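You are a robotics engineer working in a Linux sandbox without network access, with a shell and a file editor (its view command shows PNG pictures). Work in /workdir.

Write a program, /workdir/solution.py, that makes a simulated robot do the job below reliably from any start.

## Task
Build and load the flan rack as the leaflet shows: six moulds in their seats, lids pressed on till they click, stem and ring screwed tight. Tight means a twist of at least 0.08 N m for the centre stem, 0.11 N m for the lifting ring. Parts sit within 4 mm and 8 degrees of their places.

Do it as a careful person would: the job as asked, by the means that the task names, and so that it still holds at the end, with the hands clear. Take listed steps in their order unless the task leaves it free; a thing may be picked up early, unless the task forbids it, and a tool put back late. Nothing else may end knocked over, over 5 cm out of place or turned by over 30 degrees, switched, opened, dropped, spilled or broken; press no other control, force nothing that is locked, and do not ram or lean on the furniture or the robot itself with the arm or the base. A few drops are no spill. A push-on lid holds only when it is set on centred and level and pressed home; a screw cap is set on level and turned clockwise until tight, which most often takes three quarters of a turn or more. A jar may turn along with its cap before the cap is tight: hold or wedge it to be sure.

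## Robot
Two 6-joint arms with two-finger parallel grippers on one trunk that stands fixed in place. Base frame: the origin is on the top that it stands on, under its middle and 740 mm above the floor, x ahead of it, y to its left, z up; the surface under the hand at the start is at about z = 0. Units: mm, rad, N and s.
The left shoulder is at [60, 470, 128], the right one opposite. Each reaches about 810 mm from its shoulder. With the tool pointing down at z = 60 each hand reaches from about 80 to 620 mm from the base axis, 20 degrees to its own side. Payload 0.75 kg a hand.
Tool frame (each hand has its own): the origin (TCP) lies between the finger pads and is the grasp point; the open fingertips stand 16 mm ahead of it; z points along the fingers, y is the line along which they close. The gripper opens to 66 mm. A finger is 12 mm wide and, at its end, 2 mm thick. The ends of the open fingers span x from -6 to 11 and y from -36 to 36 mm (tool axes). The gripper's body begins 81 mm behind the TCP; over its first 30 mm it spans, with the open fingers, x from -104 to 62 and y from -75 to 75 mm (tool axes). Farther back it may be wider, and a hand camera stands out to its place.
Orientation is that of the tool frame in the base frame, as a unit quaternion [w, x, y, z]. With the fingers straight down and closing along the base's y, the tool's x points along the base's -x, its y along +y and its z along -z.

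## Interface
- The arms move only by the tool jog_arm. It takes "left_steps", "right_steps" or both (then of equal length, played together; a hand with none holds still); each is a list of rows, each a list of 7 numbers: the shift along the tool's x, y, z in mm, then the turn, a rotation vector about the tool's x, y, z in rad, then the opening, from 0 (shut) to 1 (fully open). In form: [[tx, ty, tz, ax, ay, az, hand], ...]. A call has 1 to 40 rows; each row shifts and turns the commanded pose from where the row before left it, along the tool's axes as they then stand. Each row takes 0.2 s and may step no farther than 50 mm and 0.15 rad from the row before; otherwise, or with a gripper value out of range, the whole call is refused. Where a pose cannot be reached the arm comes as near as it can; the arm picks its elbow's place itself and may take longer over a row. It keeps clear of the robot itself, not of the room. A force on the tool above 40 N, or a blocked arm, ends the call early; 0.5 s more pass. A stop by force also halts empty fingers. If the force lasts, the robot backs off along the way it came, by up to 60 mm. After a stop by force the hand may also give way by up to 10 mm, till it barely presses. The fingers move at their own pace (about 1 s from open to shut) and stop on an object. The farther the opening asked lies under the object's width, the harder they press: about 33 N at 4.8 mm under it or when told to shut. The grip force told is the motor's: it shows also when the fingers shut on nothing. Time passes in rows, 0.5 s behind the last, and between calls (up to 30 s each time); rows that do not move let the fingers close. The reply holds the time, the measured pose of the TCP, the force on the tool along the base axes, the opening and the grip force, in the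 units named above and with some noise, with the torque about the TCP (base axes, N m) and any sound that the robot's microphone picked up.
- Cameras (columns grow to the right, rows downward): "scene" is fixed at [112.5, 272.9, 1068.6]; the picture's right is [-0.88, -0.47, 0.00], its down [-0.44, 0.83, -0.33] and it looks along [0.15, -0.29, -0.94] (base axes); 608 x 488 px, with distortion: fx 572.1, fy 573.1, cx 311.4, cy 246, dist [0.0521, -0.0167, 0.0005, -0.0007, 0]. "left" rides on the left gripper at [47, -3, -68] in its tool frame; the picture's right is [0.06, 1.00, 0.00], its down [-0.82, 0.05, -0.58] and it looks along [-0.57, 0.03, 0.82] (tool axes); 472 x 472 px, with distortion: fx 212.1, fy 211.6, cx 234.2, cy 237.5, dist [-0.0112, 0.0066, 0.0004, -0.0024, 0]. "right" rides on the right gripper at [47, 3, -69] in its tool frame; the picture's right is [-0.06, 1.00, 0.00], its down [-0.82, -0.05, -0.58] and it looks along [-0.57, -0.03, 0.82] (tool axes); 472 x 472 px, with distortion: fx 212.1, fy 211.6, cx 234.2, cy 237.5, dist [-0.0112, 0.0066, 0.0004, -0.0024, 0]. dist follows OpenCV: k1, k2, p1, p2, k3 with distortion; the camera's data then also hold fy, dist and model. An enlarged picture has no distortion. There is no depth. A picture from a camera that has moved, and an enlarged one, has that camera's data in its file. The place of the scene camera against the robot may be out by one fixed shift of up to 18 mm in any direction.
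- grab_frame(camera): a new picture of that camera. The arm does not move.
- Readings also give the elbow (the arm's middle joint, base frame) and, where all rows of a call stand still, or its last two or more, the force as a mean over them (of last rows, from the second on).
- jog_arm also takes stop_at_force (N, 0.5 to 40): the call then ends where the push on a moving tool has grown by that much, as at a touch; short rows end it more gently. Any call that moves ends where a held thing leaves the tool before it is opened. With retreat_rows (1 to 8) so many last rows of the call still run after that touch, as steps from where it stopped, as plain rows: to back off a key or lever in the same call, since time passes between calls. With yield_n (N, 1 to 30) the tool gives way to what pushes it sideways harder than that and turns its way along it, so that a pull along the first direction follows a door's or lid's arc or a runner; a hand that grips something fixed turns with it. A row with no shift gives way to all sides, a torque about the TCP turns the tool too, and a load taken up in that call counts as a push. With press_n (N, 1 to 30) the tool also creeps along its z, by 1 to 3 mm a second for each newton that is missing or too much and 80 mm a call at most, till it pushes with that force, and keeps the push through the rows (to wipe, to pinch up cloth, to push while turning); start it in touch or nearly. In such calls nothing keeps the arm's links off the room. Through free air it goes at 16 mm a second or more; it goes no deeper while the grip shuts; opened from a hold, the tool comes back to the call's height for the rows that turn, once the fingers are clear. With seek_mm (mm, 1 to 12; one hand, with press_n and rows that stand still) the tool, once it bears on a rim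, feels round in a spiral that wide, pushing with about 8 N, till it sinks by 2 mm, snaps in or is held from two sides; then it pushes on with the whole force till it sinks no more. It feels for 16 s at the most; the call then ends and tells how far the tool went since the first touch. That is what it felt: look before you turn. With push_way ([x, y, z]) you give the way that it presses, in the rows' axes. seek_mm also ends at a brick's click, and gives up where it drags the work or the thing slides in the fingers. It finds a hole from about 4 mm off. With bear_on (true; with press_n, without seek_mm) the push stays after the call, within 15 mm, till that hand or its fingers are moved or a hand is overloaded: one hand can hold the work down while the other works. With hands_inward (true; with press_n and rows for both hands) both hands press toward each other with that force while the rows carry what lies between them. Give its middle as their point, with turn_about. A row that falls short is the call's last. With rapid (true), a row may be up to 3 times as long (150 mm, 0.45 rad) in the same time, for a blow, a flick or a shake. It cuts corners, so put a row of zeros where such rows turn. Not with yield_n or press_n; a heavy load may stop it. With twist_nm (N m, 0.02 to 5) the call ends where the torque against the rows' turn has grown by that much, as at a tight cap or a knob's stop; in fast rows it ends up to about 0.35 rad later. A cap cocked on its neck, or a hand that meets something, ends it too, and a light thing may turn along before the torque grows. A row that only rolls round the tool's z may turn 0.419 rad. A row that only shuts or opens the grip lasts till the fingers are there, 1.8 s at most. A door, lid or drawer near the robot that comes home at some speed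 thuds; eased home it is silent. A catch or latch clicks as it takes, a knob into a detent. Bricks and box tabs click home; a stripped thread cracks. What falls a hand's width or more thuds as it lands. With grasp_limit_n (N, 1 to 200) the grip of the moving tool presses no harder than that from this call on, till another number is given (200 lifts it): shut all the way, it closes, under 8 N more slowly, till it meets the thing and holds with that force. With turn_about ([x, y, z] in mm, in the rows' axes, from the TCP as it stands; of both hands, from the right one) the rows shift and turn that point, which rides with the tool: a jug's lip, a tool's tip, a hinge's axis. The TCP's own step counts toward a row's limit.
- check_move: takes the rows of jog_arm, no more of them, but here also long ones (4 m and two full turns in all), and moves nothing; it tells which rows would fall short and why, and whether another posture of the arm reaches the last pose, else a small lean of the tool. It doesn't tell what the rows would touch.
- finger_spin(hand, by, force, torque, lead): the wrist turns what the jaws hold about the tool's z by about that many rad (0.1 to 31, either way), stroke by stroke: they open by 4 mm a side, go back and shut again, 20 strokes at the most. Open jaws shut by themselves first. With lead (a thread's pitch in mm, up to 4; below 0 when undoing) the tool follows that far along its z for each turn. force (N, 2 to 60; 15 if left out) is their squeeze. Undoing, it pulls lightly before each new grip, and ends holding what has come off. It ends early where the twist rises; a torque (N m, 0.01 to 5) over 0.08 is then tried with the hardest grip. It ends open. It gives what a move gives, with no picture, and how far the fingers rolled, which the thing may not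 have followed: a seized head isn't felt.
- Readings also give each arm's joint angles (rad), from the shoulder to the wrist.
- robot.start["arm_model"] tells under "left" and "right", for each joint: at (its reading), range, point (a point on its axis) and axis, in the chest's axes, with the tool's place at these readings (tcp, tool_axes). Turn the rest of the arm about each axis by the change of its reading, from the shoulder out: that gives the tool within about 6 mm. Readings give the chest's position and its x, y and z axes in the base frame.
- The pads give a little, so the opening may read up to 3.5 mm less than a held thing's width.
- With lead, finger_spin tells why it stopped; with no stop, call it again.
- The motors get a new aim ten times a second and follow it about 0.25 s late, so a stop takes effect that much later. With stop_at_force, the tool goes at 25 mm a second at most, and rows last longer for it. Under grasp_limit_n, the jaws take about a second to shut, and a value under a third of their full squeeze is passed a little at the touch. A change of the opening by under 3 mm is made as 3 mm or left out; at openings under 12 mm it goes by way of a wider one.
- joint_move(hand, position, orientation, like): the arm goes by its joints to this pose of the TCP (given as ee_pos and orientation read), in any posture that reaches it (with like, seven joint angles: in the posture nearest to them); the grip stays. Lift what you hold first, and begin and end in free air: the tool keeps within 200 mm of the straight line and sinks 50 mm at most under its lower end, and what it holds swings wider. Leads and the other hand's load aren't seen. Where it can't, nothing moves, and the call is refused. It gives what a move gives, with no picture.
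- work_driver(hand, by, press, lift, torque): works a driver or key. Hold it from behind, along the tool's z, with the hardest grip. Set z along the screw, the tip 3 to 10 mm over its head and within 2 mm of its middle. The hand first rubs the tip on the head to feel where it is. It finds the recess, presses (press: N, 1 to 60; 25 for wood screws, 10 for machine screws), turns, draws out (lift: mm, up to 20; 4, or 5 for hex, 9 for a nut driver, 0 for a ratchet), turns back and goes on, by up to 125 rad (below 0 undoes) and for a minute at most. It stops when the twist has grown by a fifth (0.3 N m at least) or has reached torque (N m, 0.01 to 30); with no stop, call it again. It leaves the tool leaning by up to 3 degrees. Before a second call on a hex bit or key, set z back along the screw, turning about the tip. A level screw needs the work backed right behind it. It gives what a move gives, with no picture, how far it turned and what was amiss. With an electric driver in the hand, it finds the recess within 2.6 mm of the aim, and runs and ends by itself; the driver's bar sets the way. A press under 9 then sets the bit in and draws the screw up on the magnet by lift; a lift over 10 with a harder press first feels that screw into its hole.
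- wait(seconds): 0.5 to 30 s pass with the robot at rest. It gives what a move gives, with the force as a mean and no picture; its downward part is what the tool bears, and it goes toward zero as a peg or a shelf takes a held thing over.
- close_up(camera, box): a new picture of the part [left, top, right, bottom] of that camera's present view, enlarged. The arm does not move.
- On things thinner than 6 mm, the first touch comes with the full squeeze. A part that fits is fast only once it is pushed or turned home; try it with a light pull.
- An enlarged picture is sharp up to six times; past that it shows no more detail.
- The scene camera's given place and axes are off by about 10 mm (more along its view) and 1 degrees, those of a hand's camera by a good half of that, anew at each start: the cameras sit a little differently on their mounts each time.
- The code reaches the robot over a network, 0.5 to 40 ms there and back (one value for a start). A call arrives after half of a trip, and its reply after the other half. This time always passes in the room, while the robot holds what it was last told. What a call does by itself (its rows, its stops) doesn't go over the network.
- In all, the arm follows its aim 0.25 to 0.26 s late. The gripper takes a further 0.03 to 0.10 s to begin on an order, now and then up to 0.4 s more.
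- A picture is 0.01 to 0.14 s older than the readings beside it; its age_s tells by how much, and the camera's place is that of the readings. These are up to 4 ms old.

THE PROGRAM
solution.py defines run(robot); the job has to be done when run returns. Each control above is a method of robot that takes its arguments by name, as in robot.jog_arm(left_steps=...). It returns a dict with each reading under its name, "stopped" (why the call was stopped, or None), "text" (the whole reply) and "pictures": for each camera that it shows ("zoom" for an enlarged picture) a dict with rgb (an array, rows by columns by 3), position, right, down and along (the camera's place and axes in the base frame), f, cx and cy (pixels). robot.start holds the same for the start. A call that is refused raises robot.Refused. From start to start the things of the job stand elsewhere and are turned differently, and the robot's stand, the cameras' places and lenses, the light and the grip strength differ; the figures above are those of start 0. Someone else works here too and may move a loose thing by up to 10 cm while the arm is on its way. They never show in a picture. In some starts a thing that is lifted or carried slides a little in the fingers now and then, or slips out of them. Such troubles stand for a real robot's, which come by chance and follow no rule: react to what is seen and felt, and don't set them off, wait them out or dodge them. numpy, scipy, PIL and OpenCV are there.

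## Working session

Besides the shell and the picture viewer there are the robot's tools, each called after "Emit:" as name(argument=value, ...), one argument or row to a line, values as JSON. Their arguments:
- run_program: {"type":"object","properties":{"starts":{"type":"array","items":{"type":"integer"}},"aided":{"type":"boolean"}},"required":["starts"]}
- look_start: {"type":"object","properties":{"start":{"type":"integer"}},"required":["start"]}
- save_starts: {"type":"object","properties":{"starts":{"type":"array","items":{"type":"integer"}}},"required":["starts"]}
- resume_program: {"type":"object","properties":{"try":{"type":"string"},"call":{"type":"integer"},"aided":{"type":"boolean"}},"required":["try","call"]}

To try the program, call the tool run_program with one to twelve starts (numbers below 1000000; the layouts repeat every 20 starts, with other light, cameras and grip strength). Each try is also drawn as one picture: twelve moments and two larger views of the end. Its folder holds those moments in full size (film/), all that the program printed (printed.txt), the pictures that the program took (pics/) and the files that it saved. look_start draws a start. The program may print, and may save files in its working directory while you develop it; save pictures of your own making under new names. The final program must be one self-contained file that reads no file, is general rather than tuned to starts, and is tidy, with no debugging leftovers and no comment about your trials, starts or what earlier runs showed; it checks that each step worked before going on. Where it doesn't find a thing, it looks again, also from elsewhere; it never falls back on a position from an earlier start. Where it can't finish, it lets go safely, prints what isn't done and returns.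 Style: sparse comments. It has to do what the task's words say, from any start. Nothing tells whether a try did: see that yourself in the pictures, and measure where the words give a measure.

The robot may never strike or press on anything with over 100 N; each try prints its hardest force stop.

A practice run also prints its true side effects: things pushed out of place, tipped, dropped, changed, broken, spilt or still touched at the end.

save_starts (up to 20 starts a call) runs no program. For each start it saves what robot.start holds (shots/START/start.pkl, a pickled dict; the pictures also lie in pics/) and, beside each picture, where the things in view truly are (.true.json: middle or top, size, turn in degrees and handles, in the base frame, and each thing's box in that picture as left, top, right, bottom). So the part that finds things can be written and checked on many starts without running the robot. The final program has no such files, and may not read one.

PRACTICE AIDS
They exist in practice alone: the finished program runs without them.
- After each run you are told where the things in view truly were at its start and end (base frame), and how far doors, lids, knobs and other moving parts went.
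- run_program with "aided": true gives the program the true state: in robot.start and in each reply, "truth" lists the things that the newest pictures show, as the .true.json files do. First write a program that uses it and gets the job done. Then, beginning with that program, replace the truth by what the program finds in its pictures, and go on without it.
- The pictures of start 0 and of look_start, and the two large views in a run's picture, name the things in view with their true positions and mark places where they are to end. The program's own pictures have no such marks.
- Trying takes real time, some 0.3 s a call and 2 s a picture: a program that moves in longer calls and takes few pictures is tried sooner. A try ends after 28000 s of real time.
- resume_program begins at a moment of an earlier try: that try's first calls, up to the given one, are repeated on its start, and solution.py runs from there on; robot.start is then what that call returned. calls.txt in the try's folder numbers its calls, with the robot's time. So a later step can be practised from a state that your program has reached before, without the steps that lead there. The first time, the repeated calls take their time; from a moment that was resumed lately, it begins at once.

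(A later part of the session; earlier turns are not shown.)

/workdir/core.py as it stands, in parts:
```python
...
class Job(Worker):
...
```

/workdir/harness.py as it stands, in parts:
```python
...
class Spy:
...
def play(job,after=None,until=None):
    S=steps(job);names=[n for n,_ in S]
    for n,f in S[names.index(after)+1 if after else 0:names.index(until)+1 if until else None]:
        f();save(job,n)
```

```bash
cd /workdir; cat src/a_base.py src/b_shape.py src/c_parts.py
```

```text
"""Builds and loads the flan rack, guided by the two hand cameras."""
import copy
import itertools

import cv2
import numpy as np
from scipy.optimize import least_squares
from scipy.spatial import ConvexHull
from scipy.spatial.transform import Rotation

cv2.setNumThreads(1)
UP = np.array([0.0, 0.0, 1.0])
DEG = np.pi / 180
TURN = 2 * np.pi
norm = np.linalg.norm


class Trouble(Exception):
    """A step did not work."""


# ---------------------------------------------------------------- geometry

def unit(v):
    return v / (norm(v, axis=-1, keepdims=True) + 1e-12)


def skew(v):
    return np.array([[0, -v[2], v[1]], [v[2], 0, -v[0]], [-v[1], v[0], 0]])


def rot(v):
    return cv2.Rodrigues(np.array(v, float))[0]


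def rotvec(R):
    return Rotation.from_matrix(R).as_rotvec()


def swing(a, b):
    """The shortest rotation that takes direction a to direction b."""
    axis = np.cross(a, b)
    return rot(unit(axis) * np.arctan2(norm(axis), np.dot(a, b)))


def wrap(angle, period=TURN):
    return (angle + period / 2) % period - period / 2


def heading(angle):
    return np.array([np.cos(angle), np.sin(angle), 0.0])


def bearing(v):
    return np.arctan2(v[1], v[0])


def apart(a, b):
    return np.hypot(a[0] - b[0], a[1] - b[1])


class Pose:
    def __init__(self, p=(0, 0, 0), R=None):
        self.p = np.array(p, float)
        self.R = np.eye(3) if R is None else R

    def __matmul__(self, other):
        return Pose(self.p + self.R @ other.p, self.R @ other.R)

    def __call__(self, points):
        return np.asarray(points, float) @ self.R.T + self.p

    def __add__(self, shift):
        return Pose(self.p + shift, self.R)

    @property
    def inv(self):
        return Pose(-self.R.T @ self.p, self.R.T)

    @property
    def axis(self):
        return self.R[:, 2]

    @property
    def tilt(self):
        return np.arccos(np.clip(self.R[2, 2], -1, 1))

    @property
    def yaw(self):
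        return np.arctan2(self.R[1, 0] - self.R[0, 1], self.R[0, 0] + self.R[1, 1])

    def moved(self, x):
        return Pose(self.p + x[:3], rot(x[3:]) @ self.R)

    def minus(self, other):
        return np.r_[self.p - other.p, rotvec(self.R @ other.R.T)]


def level(p, yaw=0.0):
    return Pose(p, rot(UP * yaw))


# ---------------------------------------------------------------- shapes

class Shape:
    """Turned bodies (centre, profile of radius and height) and perhaps a wire loop."""

    def __init__(self, name, bodies, loop=None, colour=None):
        self.name, self.loop, self.colour = name, loop, colour
        rings, walls = [], []
        for centre, profile in bodies:
            corners = np.array(profile, float)
            normals = unit(np.diff(corners, axis=0)[:, ::-1] * [1, -1])
            for i, (a, b) in enumerate(zip(corners, corners[1:])):
                walls.append([*centre, *a, *b, *normals[i]])
            for i, corner in enumerate(corners):
                before, after = normals[max(i - 1, 0)], normals[min(i, len(normals) - 1)]
                if corner[0] > 0 and (before @ after < 0.995 or i in (0, len(normals))):
                    rings.append([*centre, *corner, *unit(before + after)])
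        self.rings, self.walls = np.array(rings), np.array(walls)
        self.radius = (np.hypot(self.rings[:, 0], self.rings[:, 1]) + self.rings[:, 2]).max()
        self.height = self.rings[:, 3].max()
        cloud = [r * heading(a) + [cx, cy, z]
                 for cx, cy, r0, z0, r1, z1, _, _ in walls
                 for r, z in np.linspace((r0, z0), (r1, z1), 2 + int(np.hypot(r1 - r0, z1 - z0) / 9))[1:]
                 for a in np.linspace(0, TURN, 6 + int(r * 0.7), endpoint=False)]
        if loop:
            self.radius, self.height = loop[1] + loop[2], sum(loop)
            cloud += [self.radius * heading(a)[[0, 2, 1]] + loop[0] * UP for a in np.linspace(0, TURN, 16)]
        self.cloud = np.unique(np.round(cloud, 1), axis=0)

    def middle(self, pose):
        return pose(UP * self.height / 2)

    def hides(self, points, eye):
        """Which points this shape hides from the eye, all in the shape's own frame."""
        cx, cy, r0, z0, r1, z1 = self.walls[:, :6].T
        d = eye - points
        x, y, z = points[:, :1] - cx, points[:, 1:2] - cy, points[:, 2:]
        dx, dy, dz = d[:, :1], d[:, 1:2], d[:, 2:] + 1e-9
        flat = z0 == z1
        t = (z0 - z) / dz
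        r = np.hypot(x + t * dx, y + t * dy)
        hit = flat & (t > 0) & (t < 1) & ((r - r0) * (r - r1) < 0)
        k = (r1 - r0) / np.where(flat, 1, z1 - z0)
        r = r0 + k * (z - z0)
        a = dx * dx + dy * dy - (k * dz) ** 2 + 1e-9
        b = x * dx + y * dy - r * k * dz
        square = b * b - a * (x * x + y * y - r * r)
        for sign in (-1, 1):
            t = (sign * np.sqrt(np.abs(square)) - b) / a
            at = z + t * dz
            hit |= ~flat & (square > 0) & (t > 0) & (t < 1) & ((at - z0) * (at - z1) < 0)
        hit = hit.any(1)
        if self.loop:
            height, big, small = self.loop
            ray = points[:, None] + unit(d)[:, None] * np.arange(1.0, 40, 1.5)[:, None]
            off = np.hypot(np.hypot(ray[..., 0], ray[..., 2] - height) - big, ray[..., 1])
            hit |= (off < small - 0.1).any(1)
        return hit

    def edges(self, eye, pitch):
        """Points and tangents of the creases and outlines that the eye can see."""
        found = []
        for cx, cy, r, z, nr, nz in self.rings:
            count = int(np.clip(TURN * r / pitch, 10, 110))
            a = (np.arange(count) + 0.37) * TURN / count
            out = np.c_[np.cos(a), np.sin(a), 0 * a]
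            found.append((r * out + [cx, cy, z], np.c_[-out[:, 1], out[:, 0], 0 * a], nr * out + nz * UP))
        for cx, cy, r0, z0, r1, z1, nr, nz in self.walls:
            if abs(z1 - z0) < 3 or nr < 0.5:
                continue
            to = eye - [cx, cy, z0]
            cosine = (r0 - nz / nr * to[2]) / (np.hypot(to[0], to[1]) + 1e-9)
            if abs(cosine) > 0.98:
                continue
            count = max(2, int(abs(z1 - z0) / pitch))
            s = (np.arange(count)[:, None] + 0.5) / count
            for sign in (-1, 1):
                out = heading(bearing(to) + sign * np.arccos(cosine))
                along = (r1 - r0) * out + (z1 - z0) * UP
                found.append((r0 * out + [cx, cy, z0] + s * along, unit(along) + 0 * s, nr * out + nz * UP + 0 * s))
        if self.loop:
            height, big, small = self.loop
            a = np.linspace(-2.3, 2.3, max(12, int(4.6 * big / pitch)))
            middle = np.c_[big * np.sin(a), 0 * a, height + big * np.cos(a)]
            along = np.c_[np.cos(a), 0 * a, -np.sin(a)]
            out = unit(np.cross(along, eye - middle))
            found += [(middle + small * out, along, out), (middle - small * out, along, -out)]
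        points, tangents, normals = (np.vstack(part) for part in zip(*found))
        seen = ~self.hides(points + 0.15 * normals, eye)
        return points[seen], tangents[seen]


class Fingers:
    """The two fingers at a given opening, in the tool's frame."""
    radius, height = 30, 0
    corners = np.array([(-1.4, -0.2, 14.9), (8.4, -0.2, 14.9), (8.4, 2, 14.9), (-1.4, 2, 14.9), (-24.7, 6.4, -52),
                        (19.3, 24.2, -37), (-25, 25, -52), (27, 6.4, -50), (27, 25, -50), (-18, 24, -35)])

    def __init__(self, opening):
        self.sides = [(self.corners + [0, opening / 2, 0]) * [1, sign, 1] for sign in (-1, 1)]
        self.faces = [ConvexHull(side).equations for side in self.sides]

    @staticmethod
    def colour(c):
        return c.max(-1) < 110

    def hides(self, points, eye):
        hit = np.zeros(len(points), bool)
        for faces in self.faces:
            outside = points @ faces[:, :3].T + faces[:, 3] - 0.7
            rate = (eye - points) @ faces[:, :3].T + 1e-9
            t = -outside / rate
            hit |= np.where(rate < 0, t, 0).max(1).clip(0) < np.where(rate > 0, t, 1).min(1)
        return hit

    def edges(self, eye, pitch):
        found = []
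        for side in self.sides:
            for a, b, end, count in ((0, 1, 1, 12), (0, 4, 0.35, 24), (2, 5, 0.4, 24)):
                s = np.linspace(0.1, 0.9, count)[:, None] * end
                found.append((side[a] + s * (side[b] - side[a]), unit(side[b] - side[a]) + 0 * s))
        return tuple(np.vstack(part) for part in zip(*found))


def thirds(radius, phase=0.0):
    return [radius * heading(phase + k * TURN / 3) for k in range(3)]


def is_blue(c):
    return c[..., 2] - 0.6 * c[..., 0] - 0.4 * c[..., 1] > 0.06 * (c.sum(-1) + 30)


def is_red(c):
    return c[..., 0] - c[..., 1] > np.maximum(35, 3 * (c[..., 1] - c[..., 2]))


def is_metal(c):
    return (np.ptp(c, axis=-1) < 0.33 * c.max(-1)) & (c.max(-1) > 65)


def is_black(c):
    return (c.max(-1) < 85) & (np.ptp(c, axis=-1) < 22)


def is_brass(c):
    return (c[..., 2] < 0.5 * c[..., 1]) & (c[..., 1] > 0.62 * c[..., 0])


def seat_bodies(z):
    return [(c[:2], [(25.5, z), (25.5, z + 5), (23.3, z + 5), (22.1, z + 3.8), (22.1, z)]) for c in SEATS]


PEGS, SEATS = thirds(69.0), thirds(47.0, np.pi / 3)
AXIS = (0, 0)
TRAY_TOP = 8.0
BASE = Shape("footed rack",
             [(AXIS, [(0, 9.8), (80.9, 9.8), (80.9, 16), (0, 16)]),
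              (AXIS, [(2.8, 16), (2.8, 27), (1.8, 28), (0, 28)])]
             + [(c[:2], [(3.5, 16), (3.5, 28.9), (2.4, 30), (0, 30)]) for c in PEGS] + seat_bodies(16),
             colour=is_blue)
UPPER = Shape("upper rack",
              [(AXIS, [(5.9, 0), (80.9, 0), (80.9, 4), (11, 4), (11, 24), (5.9, 24), (5.9, 0)])]
              + [(c[:2], [(4.5, 4), (4.5, 0)]) for c in PEGS] + seat_bodies(4),
              colour=is_blue)
MOULD = Shape("mould", [(AXIS, [(0, 0), (19.8, 0), (20.8, 1), (20.8, 6), (26, 32), (26, 40), (23, 40), (23, 32),
                                (18, 5.2), (0, 5.2)])], colour=is_metal)
LID = Shape("lid", [(AXIS, [(0, 0), (28.7, 0), (28.7, 8), (6.9, 8), (6.9, 20), (5.5, 21.4), (0, 21.4)])],
            colour=is_red)
PILLAR = Shape("pillar", [(AXIS, [(0, 0), (7, 0), (7, 68), (3.5, 68), (3.5, 75.9), (2.4, 77), (0, 77)])],
               colour=is_metal)
SLEEVE = Shape("sleeve", [(AXIS, [(0, 0), (9.2, 0), (9.2, 34), (5.8, 34), (5.8, 0)])], colour=is_black)
STEM = Shape("stem", [(AXIS, [(0, 0), (7, 0), (7, 66.8), (5, 68), (5, 126.4), (3, 127.6), (3, 137), (2, 138), (0, 138)])],
             colour=is_metal)
RING = Shape("ring", [(AXIS, [(4.2, 0), (11, 0), (11, 15.5), (0, 15.5)])], loop=(31.2, 17, 2.9), colour=is_brass)
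```

```bash
cd /workdir; cat > solution.py <<'E'
import sys; sys.path.insert(0,'/workdir')
from harness import *
@guarded
def run(robot):
    play(Job(Spy(robot)),None,None)
E
cat src/d_see.py src/e_find.py src/f_chain.py
```

```text
# ---------------------------------------------------------------- pictures

class View:
    """A picture, with the camera's pose in the frame in which things are sought."""

    def __init__(self, picture, pose=None):
        self.rgb = np.asarray(picture["rgb"], np.float32)
        self.size = np.array(self.rgb.shape[1::-1])
        self.f = np.array([picture["f"], picture.get("fy", picture["f"])], float)
        self.c = np.array([picture["cx"], picture["cy"]], float)
        self.dist = np.array(picture.get("dist", np.zeros(5)), float)
        axes = np.array([picture[k] for k in ("right", "down", "along")], float).T
        self.told = Pose(picture["position"], Rotation.from_matrix(axes).as_matrix())
        self.pose = pose or self.told
        self.blockers, self.field = [], None

    def warp(self, u):
        x, y = u[..., 0], u[..., 1]
        k1, k2, p1, p2, k3 = self.dist
        r = np.minimum(x * x + y * y, 4)
        return np.stack([x * k + 2 * p1 * x * y + p2 * (r + 2 * x * x),
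                         y * k + p1 * (r + 2 * y * y) + 2 * p2 * x * y], -1)

    def project(self, points):
        q = (points - self.pose.p) @ self.pose.R
        u = np.clip(q[..., :2] / np.maximum(q[..., 2:], 1e-3), -3, 3)
        return self.warp(u) * self.f + self.c

    def ray(self, pixels):
        warped = (np.asarray(pixels, float) - self.c) / self.f
        u = warped.copy()
        for _ in range(5):
            u += warped - self.warp(u)
        return unit(np.concatenate([u, np.ones_like(u[..., :1])], -1) @ self.pose.R.T)

    def at_height(self, pixels, z):
        ray = self.ray(pixels)
        return self.pose.p + ray * (z - self.pose.p[2]) / np.minimum(ray[..., 2:], -1e-3)

    def colours(self, points):
        return sample(self.rgb, self.project(points)[None])[0]

    def inside(self, pixels, margin=3):
        return ((pixels > margin) & (pixels < self.size - 1 - margin)).all(-1)

    def shows(self, points):
        seen = self.inside(self.project(points))
        for shape, pose in self.blockers:
            if seen.any():
                back = pose.inv
                seen[seen] = ~shape.hides(back(points[seen]), back(self.pose.p))
        return seen


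def sample(image, pixels):
    x, y = (pixels[..., k].astype(np.float32) for k in range(2))
    return cv2.remap(image, x, y, cv2.INTER_LINEAR, borderMode=cv2.BORDER_REPLICATE)


def outline(shape, pose, view, spacing):
    """The shape's visible edge points with their pixels, normals and pixel motion per pose change."""
    eye = pose.inv(view.pose.p)
    scale = view.f[0] / norm(eye - UP * shape.height / 2)
    pitch = max(spacing / scale, (shape.radius + shape.height / 2) / 30)
    points, tangents = shape.edges(eye, pitch)
    points, tangents = pose(points), tangents @ pose.R.T
    seen = view.shows(points)
    points, tangents = points[seen], tangents[seen]
    pixels = view.project(points)
    shift = np.stack([view.project(points + 0.01 * e) - pixels for e in np.eye(3)], -1) / 0.01
    along = unit(np.einsum("nij,nj->ni", shift, tangents))
    motion = np.concatenate([shift, np.cross((points - pose.p)[:, None], shift)], -1)
    return points, pixels, along[:, ::-1] * [1, -1], motion


def steps_across(view, pixels, normals, reach, colour=None, count=5):
    """The strongest colour steps across each edge point: their offsets and weights."""
    s = np.arange(-np.ceil(reach) - 3, np.ceil(reach) + 3.01, 0.5)
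    line = pixels[:, None] + s[:, None] * normals[:, None]
    along = normals[:, None, ::-1] * [1, -1]
    values = sum(sample(view.rgb, line + k * along) for k in (-2, -1, 0, 1, 2)) / 5
    values = cv2.GaussianBlur(values, (5, 1), 1.0)
    slope = norm(values[:, 3:] - values[:, :-3], axis=2)
    a, b, c = slope[:, 1:-3], slope[:, 2:-2], slope[:, 3:-1]
    offset = s[2:-5] + 0.75 + 0.25 * np.clip((a - c) / (a - 2 * b + c - 1e-6), -1, 1)
    weight = np.where((b > a) & (b >= c), b ** 2 / (b ** 2 + 10 ** 2) * (0.7 + 0.3 * b / (b + 40)), 0)
    if colour:
        tinted = colour(values)
        weight *= np.where(tinted[:, :-7] | tinted[:, 7:], 1, 0.2)
    best = np.argsort(-weight, axis=1)[:, :count]
    return np.take_along_axis(offset, best, 1), np.take_along_axis(weight, best, 1)


def match(shifts, offsets, weights, width):
    fit = weights / (1 + ((offsets - shifts[:, None]) / width) ** 2) ** 2
    rows, best = np.arange(len(fit)), fit.argmax(1)
    return offsets[rows, best], fit[rows, best]


def settle(x, slopes, offsets, weights, widths, stiffness, pull):
    for width in widths:
        goal, fit = match(slopes @ x, offsets, weights, width)
        gain = slopes.T * fit / (width ** 2 * 2)
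        x = np.linalg.solve(gain @ slopes + stiffness, gain @ goal + pull)
    return x


class Fit:
    def __init__(self, pose, score=0.0, count=0):
        self.pose, self.score, self.count = pose, score, count
        self.merit = score * count / (count + 30)


def doubt(pose, frame, spread):
    """The covariance of a pose that may slide along and turn about the axes of a frame."""
    lever = np.block([[frame.R, -skew(pose.p - frame.p) @ frame.R], [np.zeros((3, 3)), frame.R]])
    return lever * np.square(spread) @ lever.T


def fit_shape(shape, guess, views, spread, reaches=(6, 3, 2), start=None):
    """Fits a shape's edges to pictures. spread: how far off the guess may be, in mm and rad."""
    spread = np.asarray(spread, float)
    stiffness = np.diag(spread ** -2.0) if spread.ndim == 1 else np.linalg.inv(spread)
    pose = start or guess
    for reach in reaches:
        rows = []
        for view in views:
            _, pixels, normals, motion = outline(shape, pose, view, 5)
            if len(pixels):
                offsets, weights = steps_across(view, pixels, normals, reach, shape.colour)
                rows.append((np.einsum("ni,nij->nj", normals, motion), offsets, weights))
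        if sum(len(row[0]) for row in rows) < 12:
            return Fit(pose)
        slopes, offsets, weights = (np.vstack(part) for part in zip(*rows))
        pull = stiffness @ guess.minus(pose)
        widths = [reach / 2, reach / 3, reach / 4, 0.8, 0.7, 0.7]
        starts = [np.zeros(6)]
        if reach > 2:
            blur = np.linalg.inv(slopes.T @ slopes / len(slopes) / (reach / 4) ** 2 + stiffness)
            trials = np.random.default_rng(0).standard_normal((200, 6)) @ np.linalg.cholesky(blur).T
            few = slice(None, None, 1 + len(slopes) // 150)
            miss = offsets[few] - (trials @ slopes[few].T)[..., None]
            merit = (weights[few] / (1 + (miss / (reach / 5)) ** 2)).max(2).sum(1)
            starts += list(trials[np.argsort(-merit)[:5]])
        ends = [settle(x, slopes, offsets, weights, widths[k > 0:], stiffness, pull) for k, x in enumerate(starts)]
        merits = [match(slopes @ x, offsets, weights, 1.2)[1].sum() - 0.5 * x @ stiffness @ x + pull @ x for x in ends]
        x = ends[int(np.argmax(merits))]
        pose = pose.moved(x)
    fit = match(slopes @ x, offsets, weights, 1.5)[1]
    return Fit(pose, fit.mean(), len(fit))


# ---------------------------------------------------------------- finding things

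def quick_score(shape, pose, view):
    _, pixels, normals, _ = outline(shape, pose, view, 7)
    if len(pixels) < 12:
        return 0.0
    return match(np.zeros(len(pixels)), *steps_across(view, pixels, normals, 3, shape.colour), 2.5)[1].mean()


def find_racks(view, wanted):
    """Fits of a rack, the best first, from its blue rim, which needs only a rough camera pose."""
    blue = is_blue(cv2.GaussianBlur(view.rgb, (0, 0), 1.0)).astype(np.uint8)
    found = []
    for contour in cv2.findContours(blue, cv2.RETR_EXTERNAL, cv2.CHAIN_APPROX_NONE)[0]:
        if cv2.contourArea(contour) < 2500:
            continue
        pixels = contour[::2, 0].astype(float)
        rim = view.at_height(pixels, 14)
        inward = unit(np.cross(UP, np.roll(rim, -4, 0) - np.roll(rim, 4, 0)))
        votes = rim + BASE.radius * inward
        free = view.inside(pixels) & (norm(rim - view.pose.p, axis=1) < 600)
        for _ in range(2):
            close = (norm(votes[:, None] - votes, axis=2) < 20) & free & free[:, None]
            chosen = close[close.sum(1).argmax()]
            if chosen.sum() < 30:
                break
            free &= ~chosen
            plate = fit_rim(view, pixels[chosen], votes[chosen].mean(0))
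            fits = {}
            for shape, top in ((BASE, 16), (UPPER, 4)):
                guesses = [plate @ level(-top * UP, yaw) for yaw in np.arange(0, 120, 8) * DEG]
                guess = max(guesses, key=lambda pose: quick_score(shape, pose, view))
                fits[shape] = fit_shape(shape, guess, [view], [5, 5, 8, 0.06, 0.06, 0.08], (8, 5, 3, 2))
            pins = fits[BASE].pose(np.array([0 * UP, *PEGS]) + 26 * UP)
            bright = (view.colours(pins).min(1) > 100) & view.shows(pins)
            shape = BASE if fits[BASE].score + 0.03 * (bright.sum() - 1.5) > fits[UPPER].score else UPPER
            if shape is wanted and fits[shape].score > 0.33 and fits[shape].count > 150:
                found.append(fits[shape])
    return sorted(found, key=lambda fit: -fit.merit)


def fit_rim(view, pixels, centre):
    rays = view.ray(pixels)

    def misses(x):
        plate = Pose(centre).moved(np.r_[x, 0])
        eye, d = plate.inv(view.pose.p), rays @ plate.R
        return np.r_[norm(eye[:2] - d[:, :2] * eye[2] / d[:, 2:], axis=1) - BASE.radius, x[2] / 8, x[3:] / 0.05]

    x = least_squares(misses, np.zeros(5), loss="cauchy", f_scale=2, x_scale=[1, 1, 1, 0.01, 0.01], max_nfev=20).x
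    return Pose(centre).moved(np.r_[x, 0])


def edge_field(view):
    """Each pixel's edge direction as a double-angle vector, about as long for faint edges as for strong ones."""
    if view.field is None:
        smooth = cv2.GaussianBlur(view.rgb, (0, 0), 0.9)
        gx, gy = (cv2.Sobel(smooth, -1, k, 1 - k, scale=1 / 8) for k in (1, 0))
        xx, xy, yy = (gx * gx).sum(2), (gx * gy).sum(2), (gy * gy).sum(2)
        view.field = cv2.GaussianBlur(np.dstack([xx - yy, 2 * xy]) / (xx + yy + 9)[..., None], (0, 0), 1.0)
        view.field[[0, -1]] = view.field[:, [0, -1]] = 0
    return view.field


def hunt(shape, views, centre, reach, rests, count=1):
    """The likeliest places within reach of centre for a shape that lies in one of the rests (poses at the origin)."""
    tile = np.stack([*np.meshgrid(np.arange(-19.0, 20, 2), np.arange(-19.0, 20, 2)), np.zeros((20, 20))], -1).reshape(-1, 3)
    spans = [40 * (np.arange(n) - (n - 1) / 2) for n in np.ceil(np.broadcast_to(reach, 2) / 20)]
    found = []
    for x, y, rest in itertools.product(*spans, rests):
        pose = rest + [centre[0] + x, centre[1] + y, 0]
        total, weight = 0, 0
        for view in views:
            if not view.inside(view.project(shape.middle(pose)), -20):
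                continue
            points, _, normals, _ = outline(shape, pose, view, 6)
            if len(points) < 8:
                continue
            few = slice(None, None, 1 + len(points) // 50)
            nx, ny = normals[few].T
            field = sample(edge_field(view), view.project(points[few] + tile[:, None]))
            rare = ((normals[few] @ normals[few].T) ** 8).sum(1) ** -0.6
            share = np.sqrt(len(points))
            total = total + share * (field[..., 0] * (nx * nx - ny * ny) + field[..., 1] * 2 * nx * ny) @ rare / rare.sum()
            weight += share
        if weight:
            found.append((total.max() / (weight + 8), pose + tile[total.argmax()]))
    return distinct([pose for _, pose in sorted(found, key=lambda item: -item[0])], shape)[:count]


def distinct(poses, shape):
    kept = []
    for pose in poses:
        if all(apart(pose.p, other.p) > shape.radius or pose.axis @ other.axis < 0.9 for other in kept):
            kept.append(pose)
    return kept


def colour_spots(shape, views, centre, reach, count):
    """Places on the table where a small patch of the shape's colour stands alone."""
    xs, ys = (np.arange(c - r, c + r, 3.0) for c, r in zip(centre, np.broadcast_to(reach, 2)))
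    grid = np.stack([*np.meshgrid(xs, ys), np.full((len(ys), len(xs)), 14.0)], -1)
    hits, looks = 0.0, 0.5
    for view in views:
        seen = view.shows(grid.reshape(-1, 3)).reshape(grid.shape[:2])
        hits = hits + seen * shape.colour(sample(view.rgb, view.project(grid)))
        looks = looks + seen
    share = (hits / looks).astype(np.float32)
    merit = cv2.GaussianBlur(share, (0, 0), 3) - 1.5 * cv2.GaussianBlur(share, (0, 0), 12)
    peaks = (merit == cv2.dilate(merit, np.ones((15, 15)))) & (merit > 0.02)
    return list(grid[peaks][np.argsort(-merit[peaks])[:count]])


def lying(shape, count):
    """The shape on its side, turned all round, with its middle over the origin."""
    girth = shape.rings[:, 2].max()
    turns = [rot(UP * yaw) @ rot([np.pi / 2, 0, 0]) for yaw in np.arange(count) * TURN / count]
    return [Pose((girth + 5) * UP - R[:, 2] * shape.height / 2, R) for R in turns]


def overlap(shape, pose, other_shape, other_pose):
    """Whether two parts would stand in each other, seen from above."""
    def spine(shape, pose):
        girth = shape.rings[:, 2].max()
        return pose(np.linspace(0.1, 0.9, 9)[:, None] * shape.height * UP)[:, :2], girth

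    (a, ra), (b, rb) = spine(shape, pose), spine(other_shape, other_pose)
    return norm(a[:, None] - b, axis=2).min() < 0.75 * (ra + rb)


def detect(shape, views, centre, reach, count, taken=(), fallen=False):
    """Fits of the shape in a region, clear of the (shape, pose) pairs that are taken, the best first."""
    standing = [Pose(), Pose(TRAY_TOP * UP)]
    if shape in (BASE, UPPER):
        guesses = [fit.pose for view in views for fit in find_racks(view, shape)]
    elif shape in (RING, SLEEVE):
        guesses = [pose for spot in colour_spots(shape, views, centre, reach, 4)
                   for pose in hunt(shape, views, spot, 20, lying(shape, 24) + standing, 3)]
    else:
        guesses = hunt(shape, views, centre, reach, standing, count + 12)
        if fallen:
            others = [Pose((shape.height + 4) * UP, rot([np.pi, 0, 0]))] if shape in (LID, MOULD) else []
            guesses += hunt(shape, views, centre, reach, others + lying(shape, 24) * (shape is not LID), count + 8)
    fits = []
    for guess in guesses:
        if not any(overlap(shape, guess, *other) for other in taken):
            tip = 0.03 if guess.tilt < 0.01 and shape in (PILLAR, STEM, SLEEVE) else 0.15
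            spread = doubt(guess, Pose(shape.middle(guess)), [3, 3, 3, tip, tip, 0.15])
            fits.append(fit_shape(shape, guess, views, spread, (7, 4, 2)))
    kept = []
    for fit in sorted(fits, key=lambda fit: -fit.merit):
        if not any(overlap(shape, fit.pose, shape, other.pose) for other in kept):
            kept.append(fit)
    return kept[:count]


# ---------------------------------------------------------------- kinematics

JOINTS = [0, 1, 3, 4, 5, 6]
# How far off the readings may be: joint zeros, sag, foot, camera place and camera axes.
ERROR_SPREAD = np.r_[1.0 * DEG, 0.5 * DEG, 0.5 * DEG, [2.5 * DEG] * 3, [0.4 * DEG] * 3, 8, 8, 4, [4] * 3, [0.5 * DEG] * 3]
SIGHTING_SPREAD = np.array([0.25, 0.25, 0.3, 0.003, 0.003, 0.002])


def reported_pose(reading, side):
    w, x, y, z = reading[side + "_orientation"]
    return Pose(reading[side + "_ee_pos"], Rotation.from_quat([x, y, z, w]).as_matrix())


class Chain:
    """One arm's geometry, as the readings have it and with the errors that calibration finds."""

    def __init__(self, start, side):
        model = start["arm_model"][side]
        chest = np.array(start["chest position"], float)
        self.home = np.array(model["at"])[JOINTS]
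        self.limits = np.array(model["range"])[JOINTS]
        self.points = np.array(model["point"])[JOINTS] + chest
        self.axes = unit(np.array(model["axis"])[JOINTS])
        self.tool = Pose(model["tcp"] + chest, Rotation.from_matrix(np.array(model["tool_axes"]).T).as_matrix())
        self.shoulder = self.points[1]
        self.lens = View(start["pictures"][side])
        self.told_mount = self.tool.inv @ self.lens.told
        self.errors = np.zeros(len(ERROR_SPREAD))

    def told(self, q):
        """The tool's pose as the readings would give it, and its motion per joint."""
        R, p = np.eye(3), np.zeros(3)
        axes, points = np.zeros((6, 3)), np.zeros((6, 3))
        for i in range(6):
            axes[i], points[i] = R @ self.axes[i], R @ self.points[i] + p
            turn = rot(axes[i] * (q[i] - self.home[i]))
            R, p = turn @ R, turn @ (p - points[i]) + points[i]
        tool = Pose(p, R) @ self.tool
        return tool, np.vstack([np.cross(axes, tool.p - points).T, axes.T])

    def true(self, q, errors=None):
        errors = self.errors if errors is None else errors
        bent = q + errors[:6]
        bent[[1, 2, 4]] -= errors[6:9] * self.told(q)[1][2, [1, 2, 4]] / 500
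        tool, motion = self.told(bent)
        return tool + errors[9:12], motion

    def mount(self, errors=None):
        return self.told_mount.moved((self.errors if errors is None else errors)[12:])

    def refine(self, pose, q):
        """Sharpens the coarse joint readings with the finer reading of the pose."""
        told, motion = self.told(q)
        weighted = motion.T * ([1 / 0.05 ** 2] * 3 + [1 / 0.0005 ** 2] * 3)
        return q + np.linalg.solve(weighted @ motion + np.eye(6) / 0.003 ** 2, weighted @ pose.minus(told))

    def solve(self, goal, q):
        for _ in range(16):
            pose, motion = self.true(q)
            miss = goal.minus(pose)
            if norm(miss[:3]) < 0.01 and norm(miss[3:]) < 5e-5:
                return q
            step = np.linalg.solve(motion + 1e-9 * np.eye(6), miss)
            q = q + step * min(1, 0.4 / np.abs(step).max())
        return None

    def reach(self, goal, margin=1):
        """Joint angles for a true pose, with the elbow up and room to spare, or None."""
        if norm(goal.p - 200 * goal.axis - self.shoulder) > 630:
            return None
        turn = wrap(bearing(goal.p - 200 * goal.axis - self.shoulder) - bearing(self.tool.p - self.shoulder))
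        q = np.array([self.home[0] + turn * self.axes[0][2], 0.3, 1.2, 0, 1.4, 0])
        seed = self.true(q)[0]
        q[5] = rotvec(goal.R.T @ (swing(seed.axis, goal.axis) @ seed.R))[2] * -1
        q = self.solve(goal, q)
        if q is None:
            return None
        q[5] = wrap(q[5])
        spare = np.r_[q - self.limits[:, 0], self.limits[:, 1] - q, q[2] - 0.3, 1.9 - abs(q[3]), q[4] - 0.15]
        return q if spare.min() > 0.02 + 0.1 * margin else None

    def calibrate(self, sightings, fingers, known=None):
        """Finds the errors from the footed rack's and the fingers' poses in the camera; gives the rack's pose."""
        first = known or self.true(sightings[0][0])[0] @ self.mount() @ sightings[0][1]
        turns = [(self.true(q)[0] @ self.mount() @ seen).yaw - first.yaw for q, seen in sightings]
        turns = [turn - wrap(turn, TURN / 3) for turn in turns]

        def rack(x, turn=0.0):
            return level([*(first.p[:2] + x[:2]), 0], first.yaw + x[2] / 100 + turn)

        def misses(x):
            errors = x[3:] * ERROR_SPREAD
            mount = self.mount(errors)
            views = [(self.true(q, errors)[0] @ mount @ seen).minus(rack(x, turn)) / SIGHTING_SPREAD
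                     for (q, seen), turn in zip(sightings, turns)]
            grip = (mount @ fingers).minus(Pose()) / [0.25, 0.2, 0.3, 0.02, 0.02, 0.004]
            return np.r_[np.ravel(views), grip, x[3:], x[:3] / (0.5 if known else 100)]

        x = least_squares(misses, np.r_[np.zeros(3), self.errors / ERROR_SPREAD], max_nfev=4).x
        best = least_squares(misses, x, loss="cauchy", f_scale=3, max_nfev=12)
        self.errors = best.x[3:] * ERROR_SPREAD
        fitting = np.abs(best.fun[:6 * len(sightings)]).reshape(-1, 6).max(1) < 6
        return rack(best.x), fitting
```

```bash
cd /workdir; cat src/g_arm.py src/h_cell.py
```

```text
# ---------------------------------------------------------------- one arm

FULL_OPENING = 66.0
PLAY = np.array([12, 16, 22, 10, 8, 12]) / 1000  # how far a joint's aim goes back before the joint follows
MOST_TRAIL = np.array([25, 65, 50, 25, 30, 30]) / 1000


def pointing(yaw, lean=0.0):
    """Fingers down, the camera facing along yaw, and the fingertips swung that way by lean."""
    return rot(UP * yaw) @ rot([0, np.pi - lean, 0])


class Arm:
    def __init__(self, robot, side):
        self.robot, self.side = robot, side
        self.chain = Chain(robot.start, side)
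        self.read(robot.start)
        self.aim = self.q.copy()
        self.trail = np.zeros(6)
        self.grip = FULL_OPENING
        self.held = None

    def read(self, reading):
        side = self.side
        self.q = self.chain.refine(reported_pose(reading, side), np.array(reading[side + "_joint angles"])[JOINTS])
        self.opening = reading[side + "_opening"]

    @property
    def pose(self):
        return self.chain.true(self.q)[0]

    def eye(self, pose):
        """The view, without a new picture, that the camera would have from a pose of the tool."""
        view = copy.copy(self.chain.lens)
        view.pose, view.blockers = pose @ self.chain.mount(), [(Fingers(self.opening), pose)]
        return view

    def look(self, points=None):
        """A picture; if points are given, an enlarged one that holds them."""
        if points is None:
            return self.take(self.robot.grab_frame(camera=self.side)["pictures"][self.side])
        view = self.eye(self.pose)
        pixels = view.project(points).clip(0, view.size - 1)
        half = np.clip(np.ptp(pixels, axis=0).max() / 2 + 14, 45, view.size.min() / 2 - 1)
        middle = np.clip((pixels.min(0) + pixels.max(0)) / 2, half, view.size - 1 - half)
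        return self.zoom([*(middle - half), *(middle + half)])

    def zoom(self, box):
        return self.take(self.robot.close_up(camera=self.side, box=[int(v) for v in box])["pictures"]["zoom"])

    def take(self, picture):
        view = View(picture)
        self.q = self.chain.refine(view.told @ self.chain.told_mount.inv, self.q)
        view.pose, view.blockers = self.pose @ self.chain.mount(), [(Fingers(self.opening), self.pose)]
        return view

    def viewpoint(self, target, yaw, lean, distance, off=12 * DEG):
        """The tool pose from which the target shows that far off the fingers' direction."""
        R = pointing(yaw, lean)
        return Pose(target - R @ (self.chain.mount().p + distance * np.array([-np.sin(off), 0, np.cos(off)])), R)

    def jog(self, steps, **options):
        grip = float(np.clip(self.grip / FULL_OPENING, 0, 1))
        reply = self.robot.jog_arm(**{self.side + "_steps": [[*map(float, step), grip] for step in steps]}, **options)
        self.read(reply)
        if reply["stopped"]:
            self.aim = self.q.copy()
        return reply

    def follow(self, aims, **options):
        """Plays joint aims as rows, none of them longer than a row may be."""
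        steps, last = [], self.aim
        for aim in aims:
            step = self.chain.told(aim)[0].minus(self.chain.told(last)[0])
            count = int(max(norm(step[:3]) / 46, norm(step[3:]) / 0.135, np.abs(aim - last).max() / 0.25)) + 1
            poses = [self.chain.told(q)[0] for q in np.linspace(last, aim, count + 1)]
            steps += [(a.inv @ b).minus(Pose()) for a, b in zip(poses, poses[1:])]
            last = aim
        self.aim = last
        for first in range(0, len(steps), 40):
            reply = self.jog(steps[first:first + 40], **options)
            if reply["stopped"]:
                break
        return reply

    def line(self, a, b, speed):
        """Joint angles along a straight way of the tool from a to b, eased at both ends, or None."""
        start, end = self.chain.true(a)[0], self.chain.true(b)[0]
        bend = rotvec(swing(start.axis, end.axis))
        roll = abs(b[5] - a[5] - (b[0] - a[0]))
        count = int(max(norm(end.p - start.p) / speed, np.hypot(norm(bend), roll) / 0.125)) + 2
        ease = np.minimum(np.minimum(np.arange(count), np.arange(count)[::-1]) + 1, 2)
        q, way = a, []
        for s in np.cumsum(ease)[:-1] / ease.sum():
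            now = self.chain.true(q)[0]
            goal = Pose(start.p + s * (end.p - start.p), swing(now.axis, rot(s * bend) @ start.axis) @ now.R)
            q = self.chain.solve(goal, q)
            if q is None:
                return None
            q = np.r_[q[:5], a[5] + s * (b[5] - a[5])]
            way.append(q)
        return way + [b]

    def plan(self, goals, speed=35):
        way = [self.q]
        for goal in goals:
            q = self.chain.reach(goal)
            line = None if q is None else self.line(way[-1], q, speed)
            if line is None:
                return None
            way += line
        return way[1:]

    def move(self, way):
        if way is None:
            raise Trouble(f"the {self.side} arm can't get there")
        reply = self.follow(way + way[-1:])
        if reply["stopped"]:
            raise Trouble(f"the {self.side} arm was stopped: {reply['stopped']}")
        self.aim = self.q + np.clip(self.aim - self.q, -MOST_TRAIL, MOST_TRAIL)

    def go(self, *goals, speed=35):
        self.move(self.plan(goals, speed))

    def lower(self, goal, learn=0.7):
        """Comes down onto a pose in the same manner each time, so that friction leaves the same trail to allow for."""
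        side = np.cross(UP, heading(bearing(goal.p - self.chain.shoulder)))
        q, aims = self.chain.reach(goal, margin=0), []
        for height, swerve in ((22, 5), (22, 5), (18, 2.5), (14, 0), (10, 0), (6, 0), (3, 0), (1.5, 0), (0, 0), (0, 0)):
            q = None if q is None else self.chain.solve(goal + height * UP + swerve * side, q)
            if q is None:
                raise Trouble(f"the {self.side} arm can't get there")
            aims.append(q + self.trail)
        self.follow(aims)
        self.trail += learn * (np.clip(self.aim - self.q, -MOST_TRAIL, MOST_TRAIL) - self.trail)

    def shift(self, move, speed=4, **options):
        """Shifts the aim in a straight line."""
        start, q, aims = self.chain.true(self.aim)[0], self.aim, []
        for s in np.linspace(0, 1, int(norm(move) / speed) + 2)[1:]:
            q = self.chain.solve(start + s * move, q)
            if q is None:
                break
            aims.append(q)
        return self.follow(aims or [self.aim], **options)

    def lift(self, move, speed=8):
        """Leaves a contact in a straight line, each joint leading by what its friction will hold back."""
        start, q, aims = self.pose, self.q, []
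        for s in np.linspace(0, 1, int(norm(move) / speed) + 2)[1:]:
            q = self.chain.solve(start + s * move, q)
            if q is None or q[2] < 0.25:
                break
            aims.append(q + self.trail + PLAY * np.clip((q - self.q) / 0.006, -1, 1))
        self.move(aims or [self.q])

    def roll(self, angle, step, **options):
        """Turns the last joint alone."""
        count = int(abs(angle) / step) + 1
        self.aim = self.aim + [0, 0, 0, 0, 0, angle]
        return self.jog([[0, 0, 0, 0, 0, angle / count]] * count, **options)

    def relax(self):
        """Takes the push off what the hand bears on."""
        self.follow([self.q + self.trail])

    def set_grip(self, width, **options):
        self.grip = width
        return self.jog([np.zeros(6)], **options)


# ---------------------------------------------------------------- the table

class Thing:
    """A part, placed relative to what carries it: the table (None), another thing or an arm."""

    def __init__(self, shape, pose):
        self.shape, self.carrier, self.local = shape, None, pose

    @property
    def pose(self):
        return self.carrier.pose @ self.local if self.carrier else self.local

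    @pose.setter
    def pose(self, pose):
        self.local = self.carrier.pose.inv @ pose if self.carrier else pose

    @property
    def cloud(self):
        return self.pose(self.shape.cloud)

    def hand_to(self, carrier):
        pose = self.pose
        self.carrier = carrier
        self.pose = pose


def block(xs, ys, zs):
    return np.array(list(itertools.product(xs, ys, zs)), float)


def solid(points):
    hull = ConvexHull(points)
    return points[hull.vertices], np.unique(hull.equations.round(2), axis=0)


def post(x, y, radius, height):
    return [radius * heading(a) + [x, y, z] for a in np.linspace(0, TURN, 16) for z in np.arange(height, 0, -15)]


HAND = [solid(block((-24, 32), (-75, 75), (-110, -76))), solid(block((-40, 32), (-30, 30), (-240, -87))),
        solid(block((20, 63), (-12, 12), (-96, -70))),
        solid(np.array([(x, y, z) for x, z in ((-113, -99), (-98, -96), (-38, -116), (-38, -137), (-85, -142),
                                                 (-117, -120)) for y in (-25, 25)], float))]
FIXTURES = np.array(post(0, 0, 25, 400) + post(0, 0, 55, 40) + post(60, 470, 115, 25) + post(60, -470, 115, 25)
                    + post(60, 470, 75, 150) + post(60, -470, 75, 150))


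class Table:
    """What stands where, and how a hand gets about without touching it."""

    def __init__(self):
        self.things = []
        self.fixtures = FIXTURES

    def fence(self):
        """Keeps the hands off the leaflet and the bin, which stand just behind the parts."""
        back = max(thing.cloud[:, 0].max() for thing in self.things if thing.pose.p[1] > -230) + 14
        leaflet = [(back + 0.33 * z, y, z) for z in range(0, 300, 15) for y in range(-235, 236, 15)]
        bin_wall = [(back + x, y, z) for x, z in ((0, 35), (0, 65), (30, 75)) for y in range(250, 600, 15)]
        self.fixtures = np.vstack([FIXTURES, leaflet, bin_wall])

    def loose(self, shape):
        return [thing for thing in self.things if thing.shape is shape and not thing.carrier]

    def gauge(self, arm, opening=None, ignore=(), floor=TRAY_TOP, load=True):
        """A function that tells how much room the hand and its load would have at a pose."""
        cloud = np.vstack([self.fixtures] + [thing.cloud for thing in self.things
                                             if thing is not arm.held and thing not in ignore])
        solids = HAND + [solid(side) for side in Fingers(arm.opening if opening is None else opening).sides]
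        if arm.held and load:
            solids = solids + [solid(arm.held.local(arm.held.shape.cloud))]
        corners = np.vstack([points for points, _ in solids])
        boxes = [(points.min(0) - 30, points.max(0) + 30, faces) for points, faces in solids]

        def room(pose):
            local = pose.inv(cloud[np.abs(cloud - pose.p).max(1) < 260])
            gap = min(30, pose(corners)[:, 2].min() - floor)
            for low, high, faces in boxes:
                near = local[((local > low) & (local < high)).all(1)]
                if len(near):
                    gap = min(gap, (near @ faces[:, :3].T + faces[:, 3]).max(1).min())
            return gap

        return room

    def travel(self, arm, goal):
        """Goes to a pose by the lowest and straightest way that has room."""
        room, start = self.gauge(arm), arm.pose
        ends = [(start.p, room(start)), (goal.p, room(goal))]
        aside = np.cross(UP, heading(bearing(goal.p - start.p)))
        low = max(start.p[2], goal.p[2])
        routes = [[goal]]
        for height, detour in sorted(itertools.product((0, 25, 50, 80, 110, 150), (0, -70, 70, -140, 140)),
                                     key=lambda option: option[0] + abs(option[1])):
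            route = [pose + (low + height - pose.p[2]) * UP for pose in (start, goal)]
            if detour:
                half = rot(rotvec(goal.R @ start.R.T) / 2) @ start.R
                route.insert(1, Pose((route[0].p + route[1].p) / 2 + detour * aside, half))
            route = [pose for pose in route if min(norm(pose.p - start.p), norm(pose.p - goal.p)) > 1]
            routes.append([within_reach(arm, pose) for pose in route] + [goal])
        best, spare = None, -12
        for route in routes:
            way = arm.plan(route)
            if way is None:
                continue
            least = 0
            for a, b in zip([arm.q] + way, way):
                for pose in (arm.chain.true(q)[0] for q in np.linspace(a, b, 4)[1:]):
                    need = min(18, *(gap - 1.5 + 0.25 * norm(pose.p - p) for p, gap in ends))
                    least = min(least, room(pose) - need)
                if least <= spare:
                    break
            if least > spare:
                best, spare = way, least
            if spare == 0:
                break
        arm.move(best)

    def shade(self, view, *but):
        """The same view, knowing what the other things hide."""
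        view = copy.copy(view)
        view.blockers = view.blockers + [(thing.shape, thing.pose) for thing in self.things if thing not in but and any(
            thing.cloud[:, 2].max() > other.pose.p[2] + 6 and apart(thing.pose.p, other.pose.p) < 150 for other in but)]
        return view


def within_reach(arm, pose):
    """The pose, leaned away from the shoulder as far as it takes to reach it."""
    axis = np.cross(heading(bearing(pose.p - arm.chain.shoulder)), UP)
    for lean in np.arange(0, 45, 4) * DEG:
        leaned = Pose(pose.p, rot(axis * lean) @ pose.R)
        if arm.chain.reach(leaned) is not None:
            return leaned
    return pose


def effort(arm, *poses):
    """A cost for working at these poses: turning the wrist far, or a stretched or twisted arm."""
    angles = [arm.chain.reach(pose) for pose in poses]
    if any(q is None for q in angles):
        return np.inf
    q = angles[0]
    return 1.2 * abs(q[5] - arm.q[5]) + 12 * max(abs(q[5]) - 2.4, 0) + 20 * max(0.7 - q[2], 0) + 2 * abs(q[3])
```

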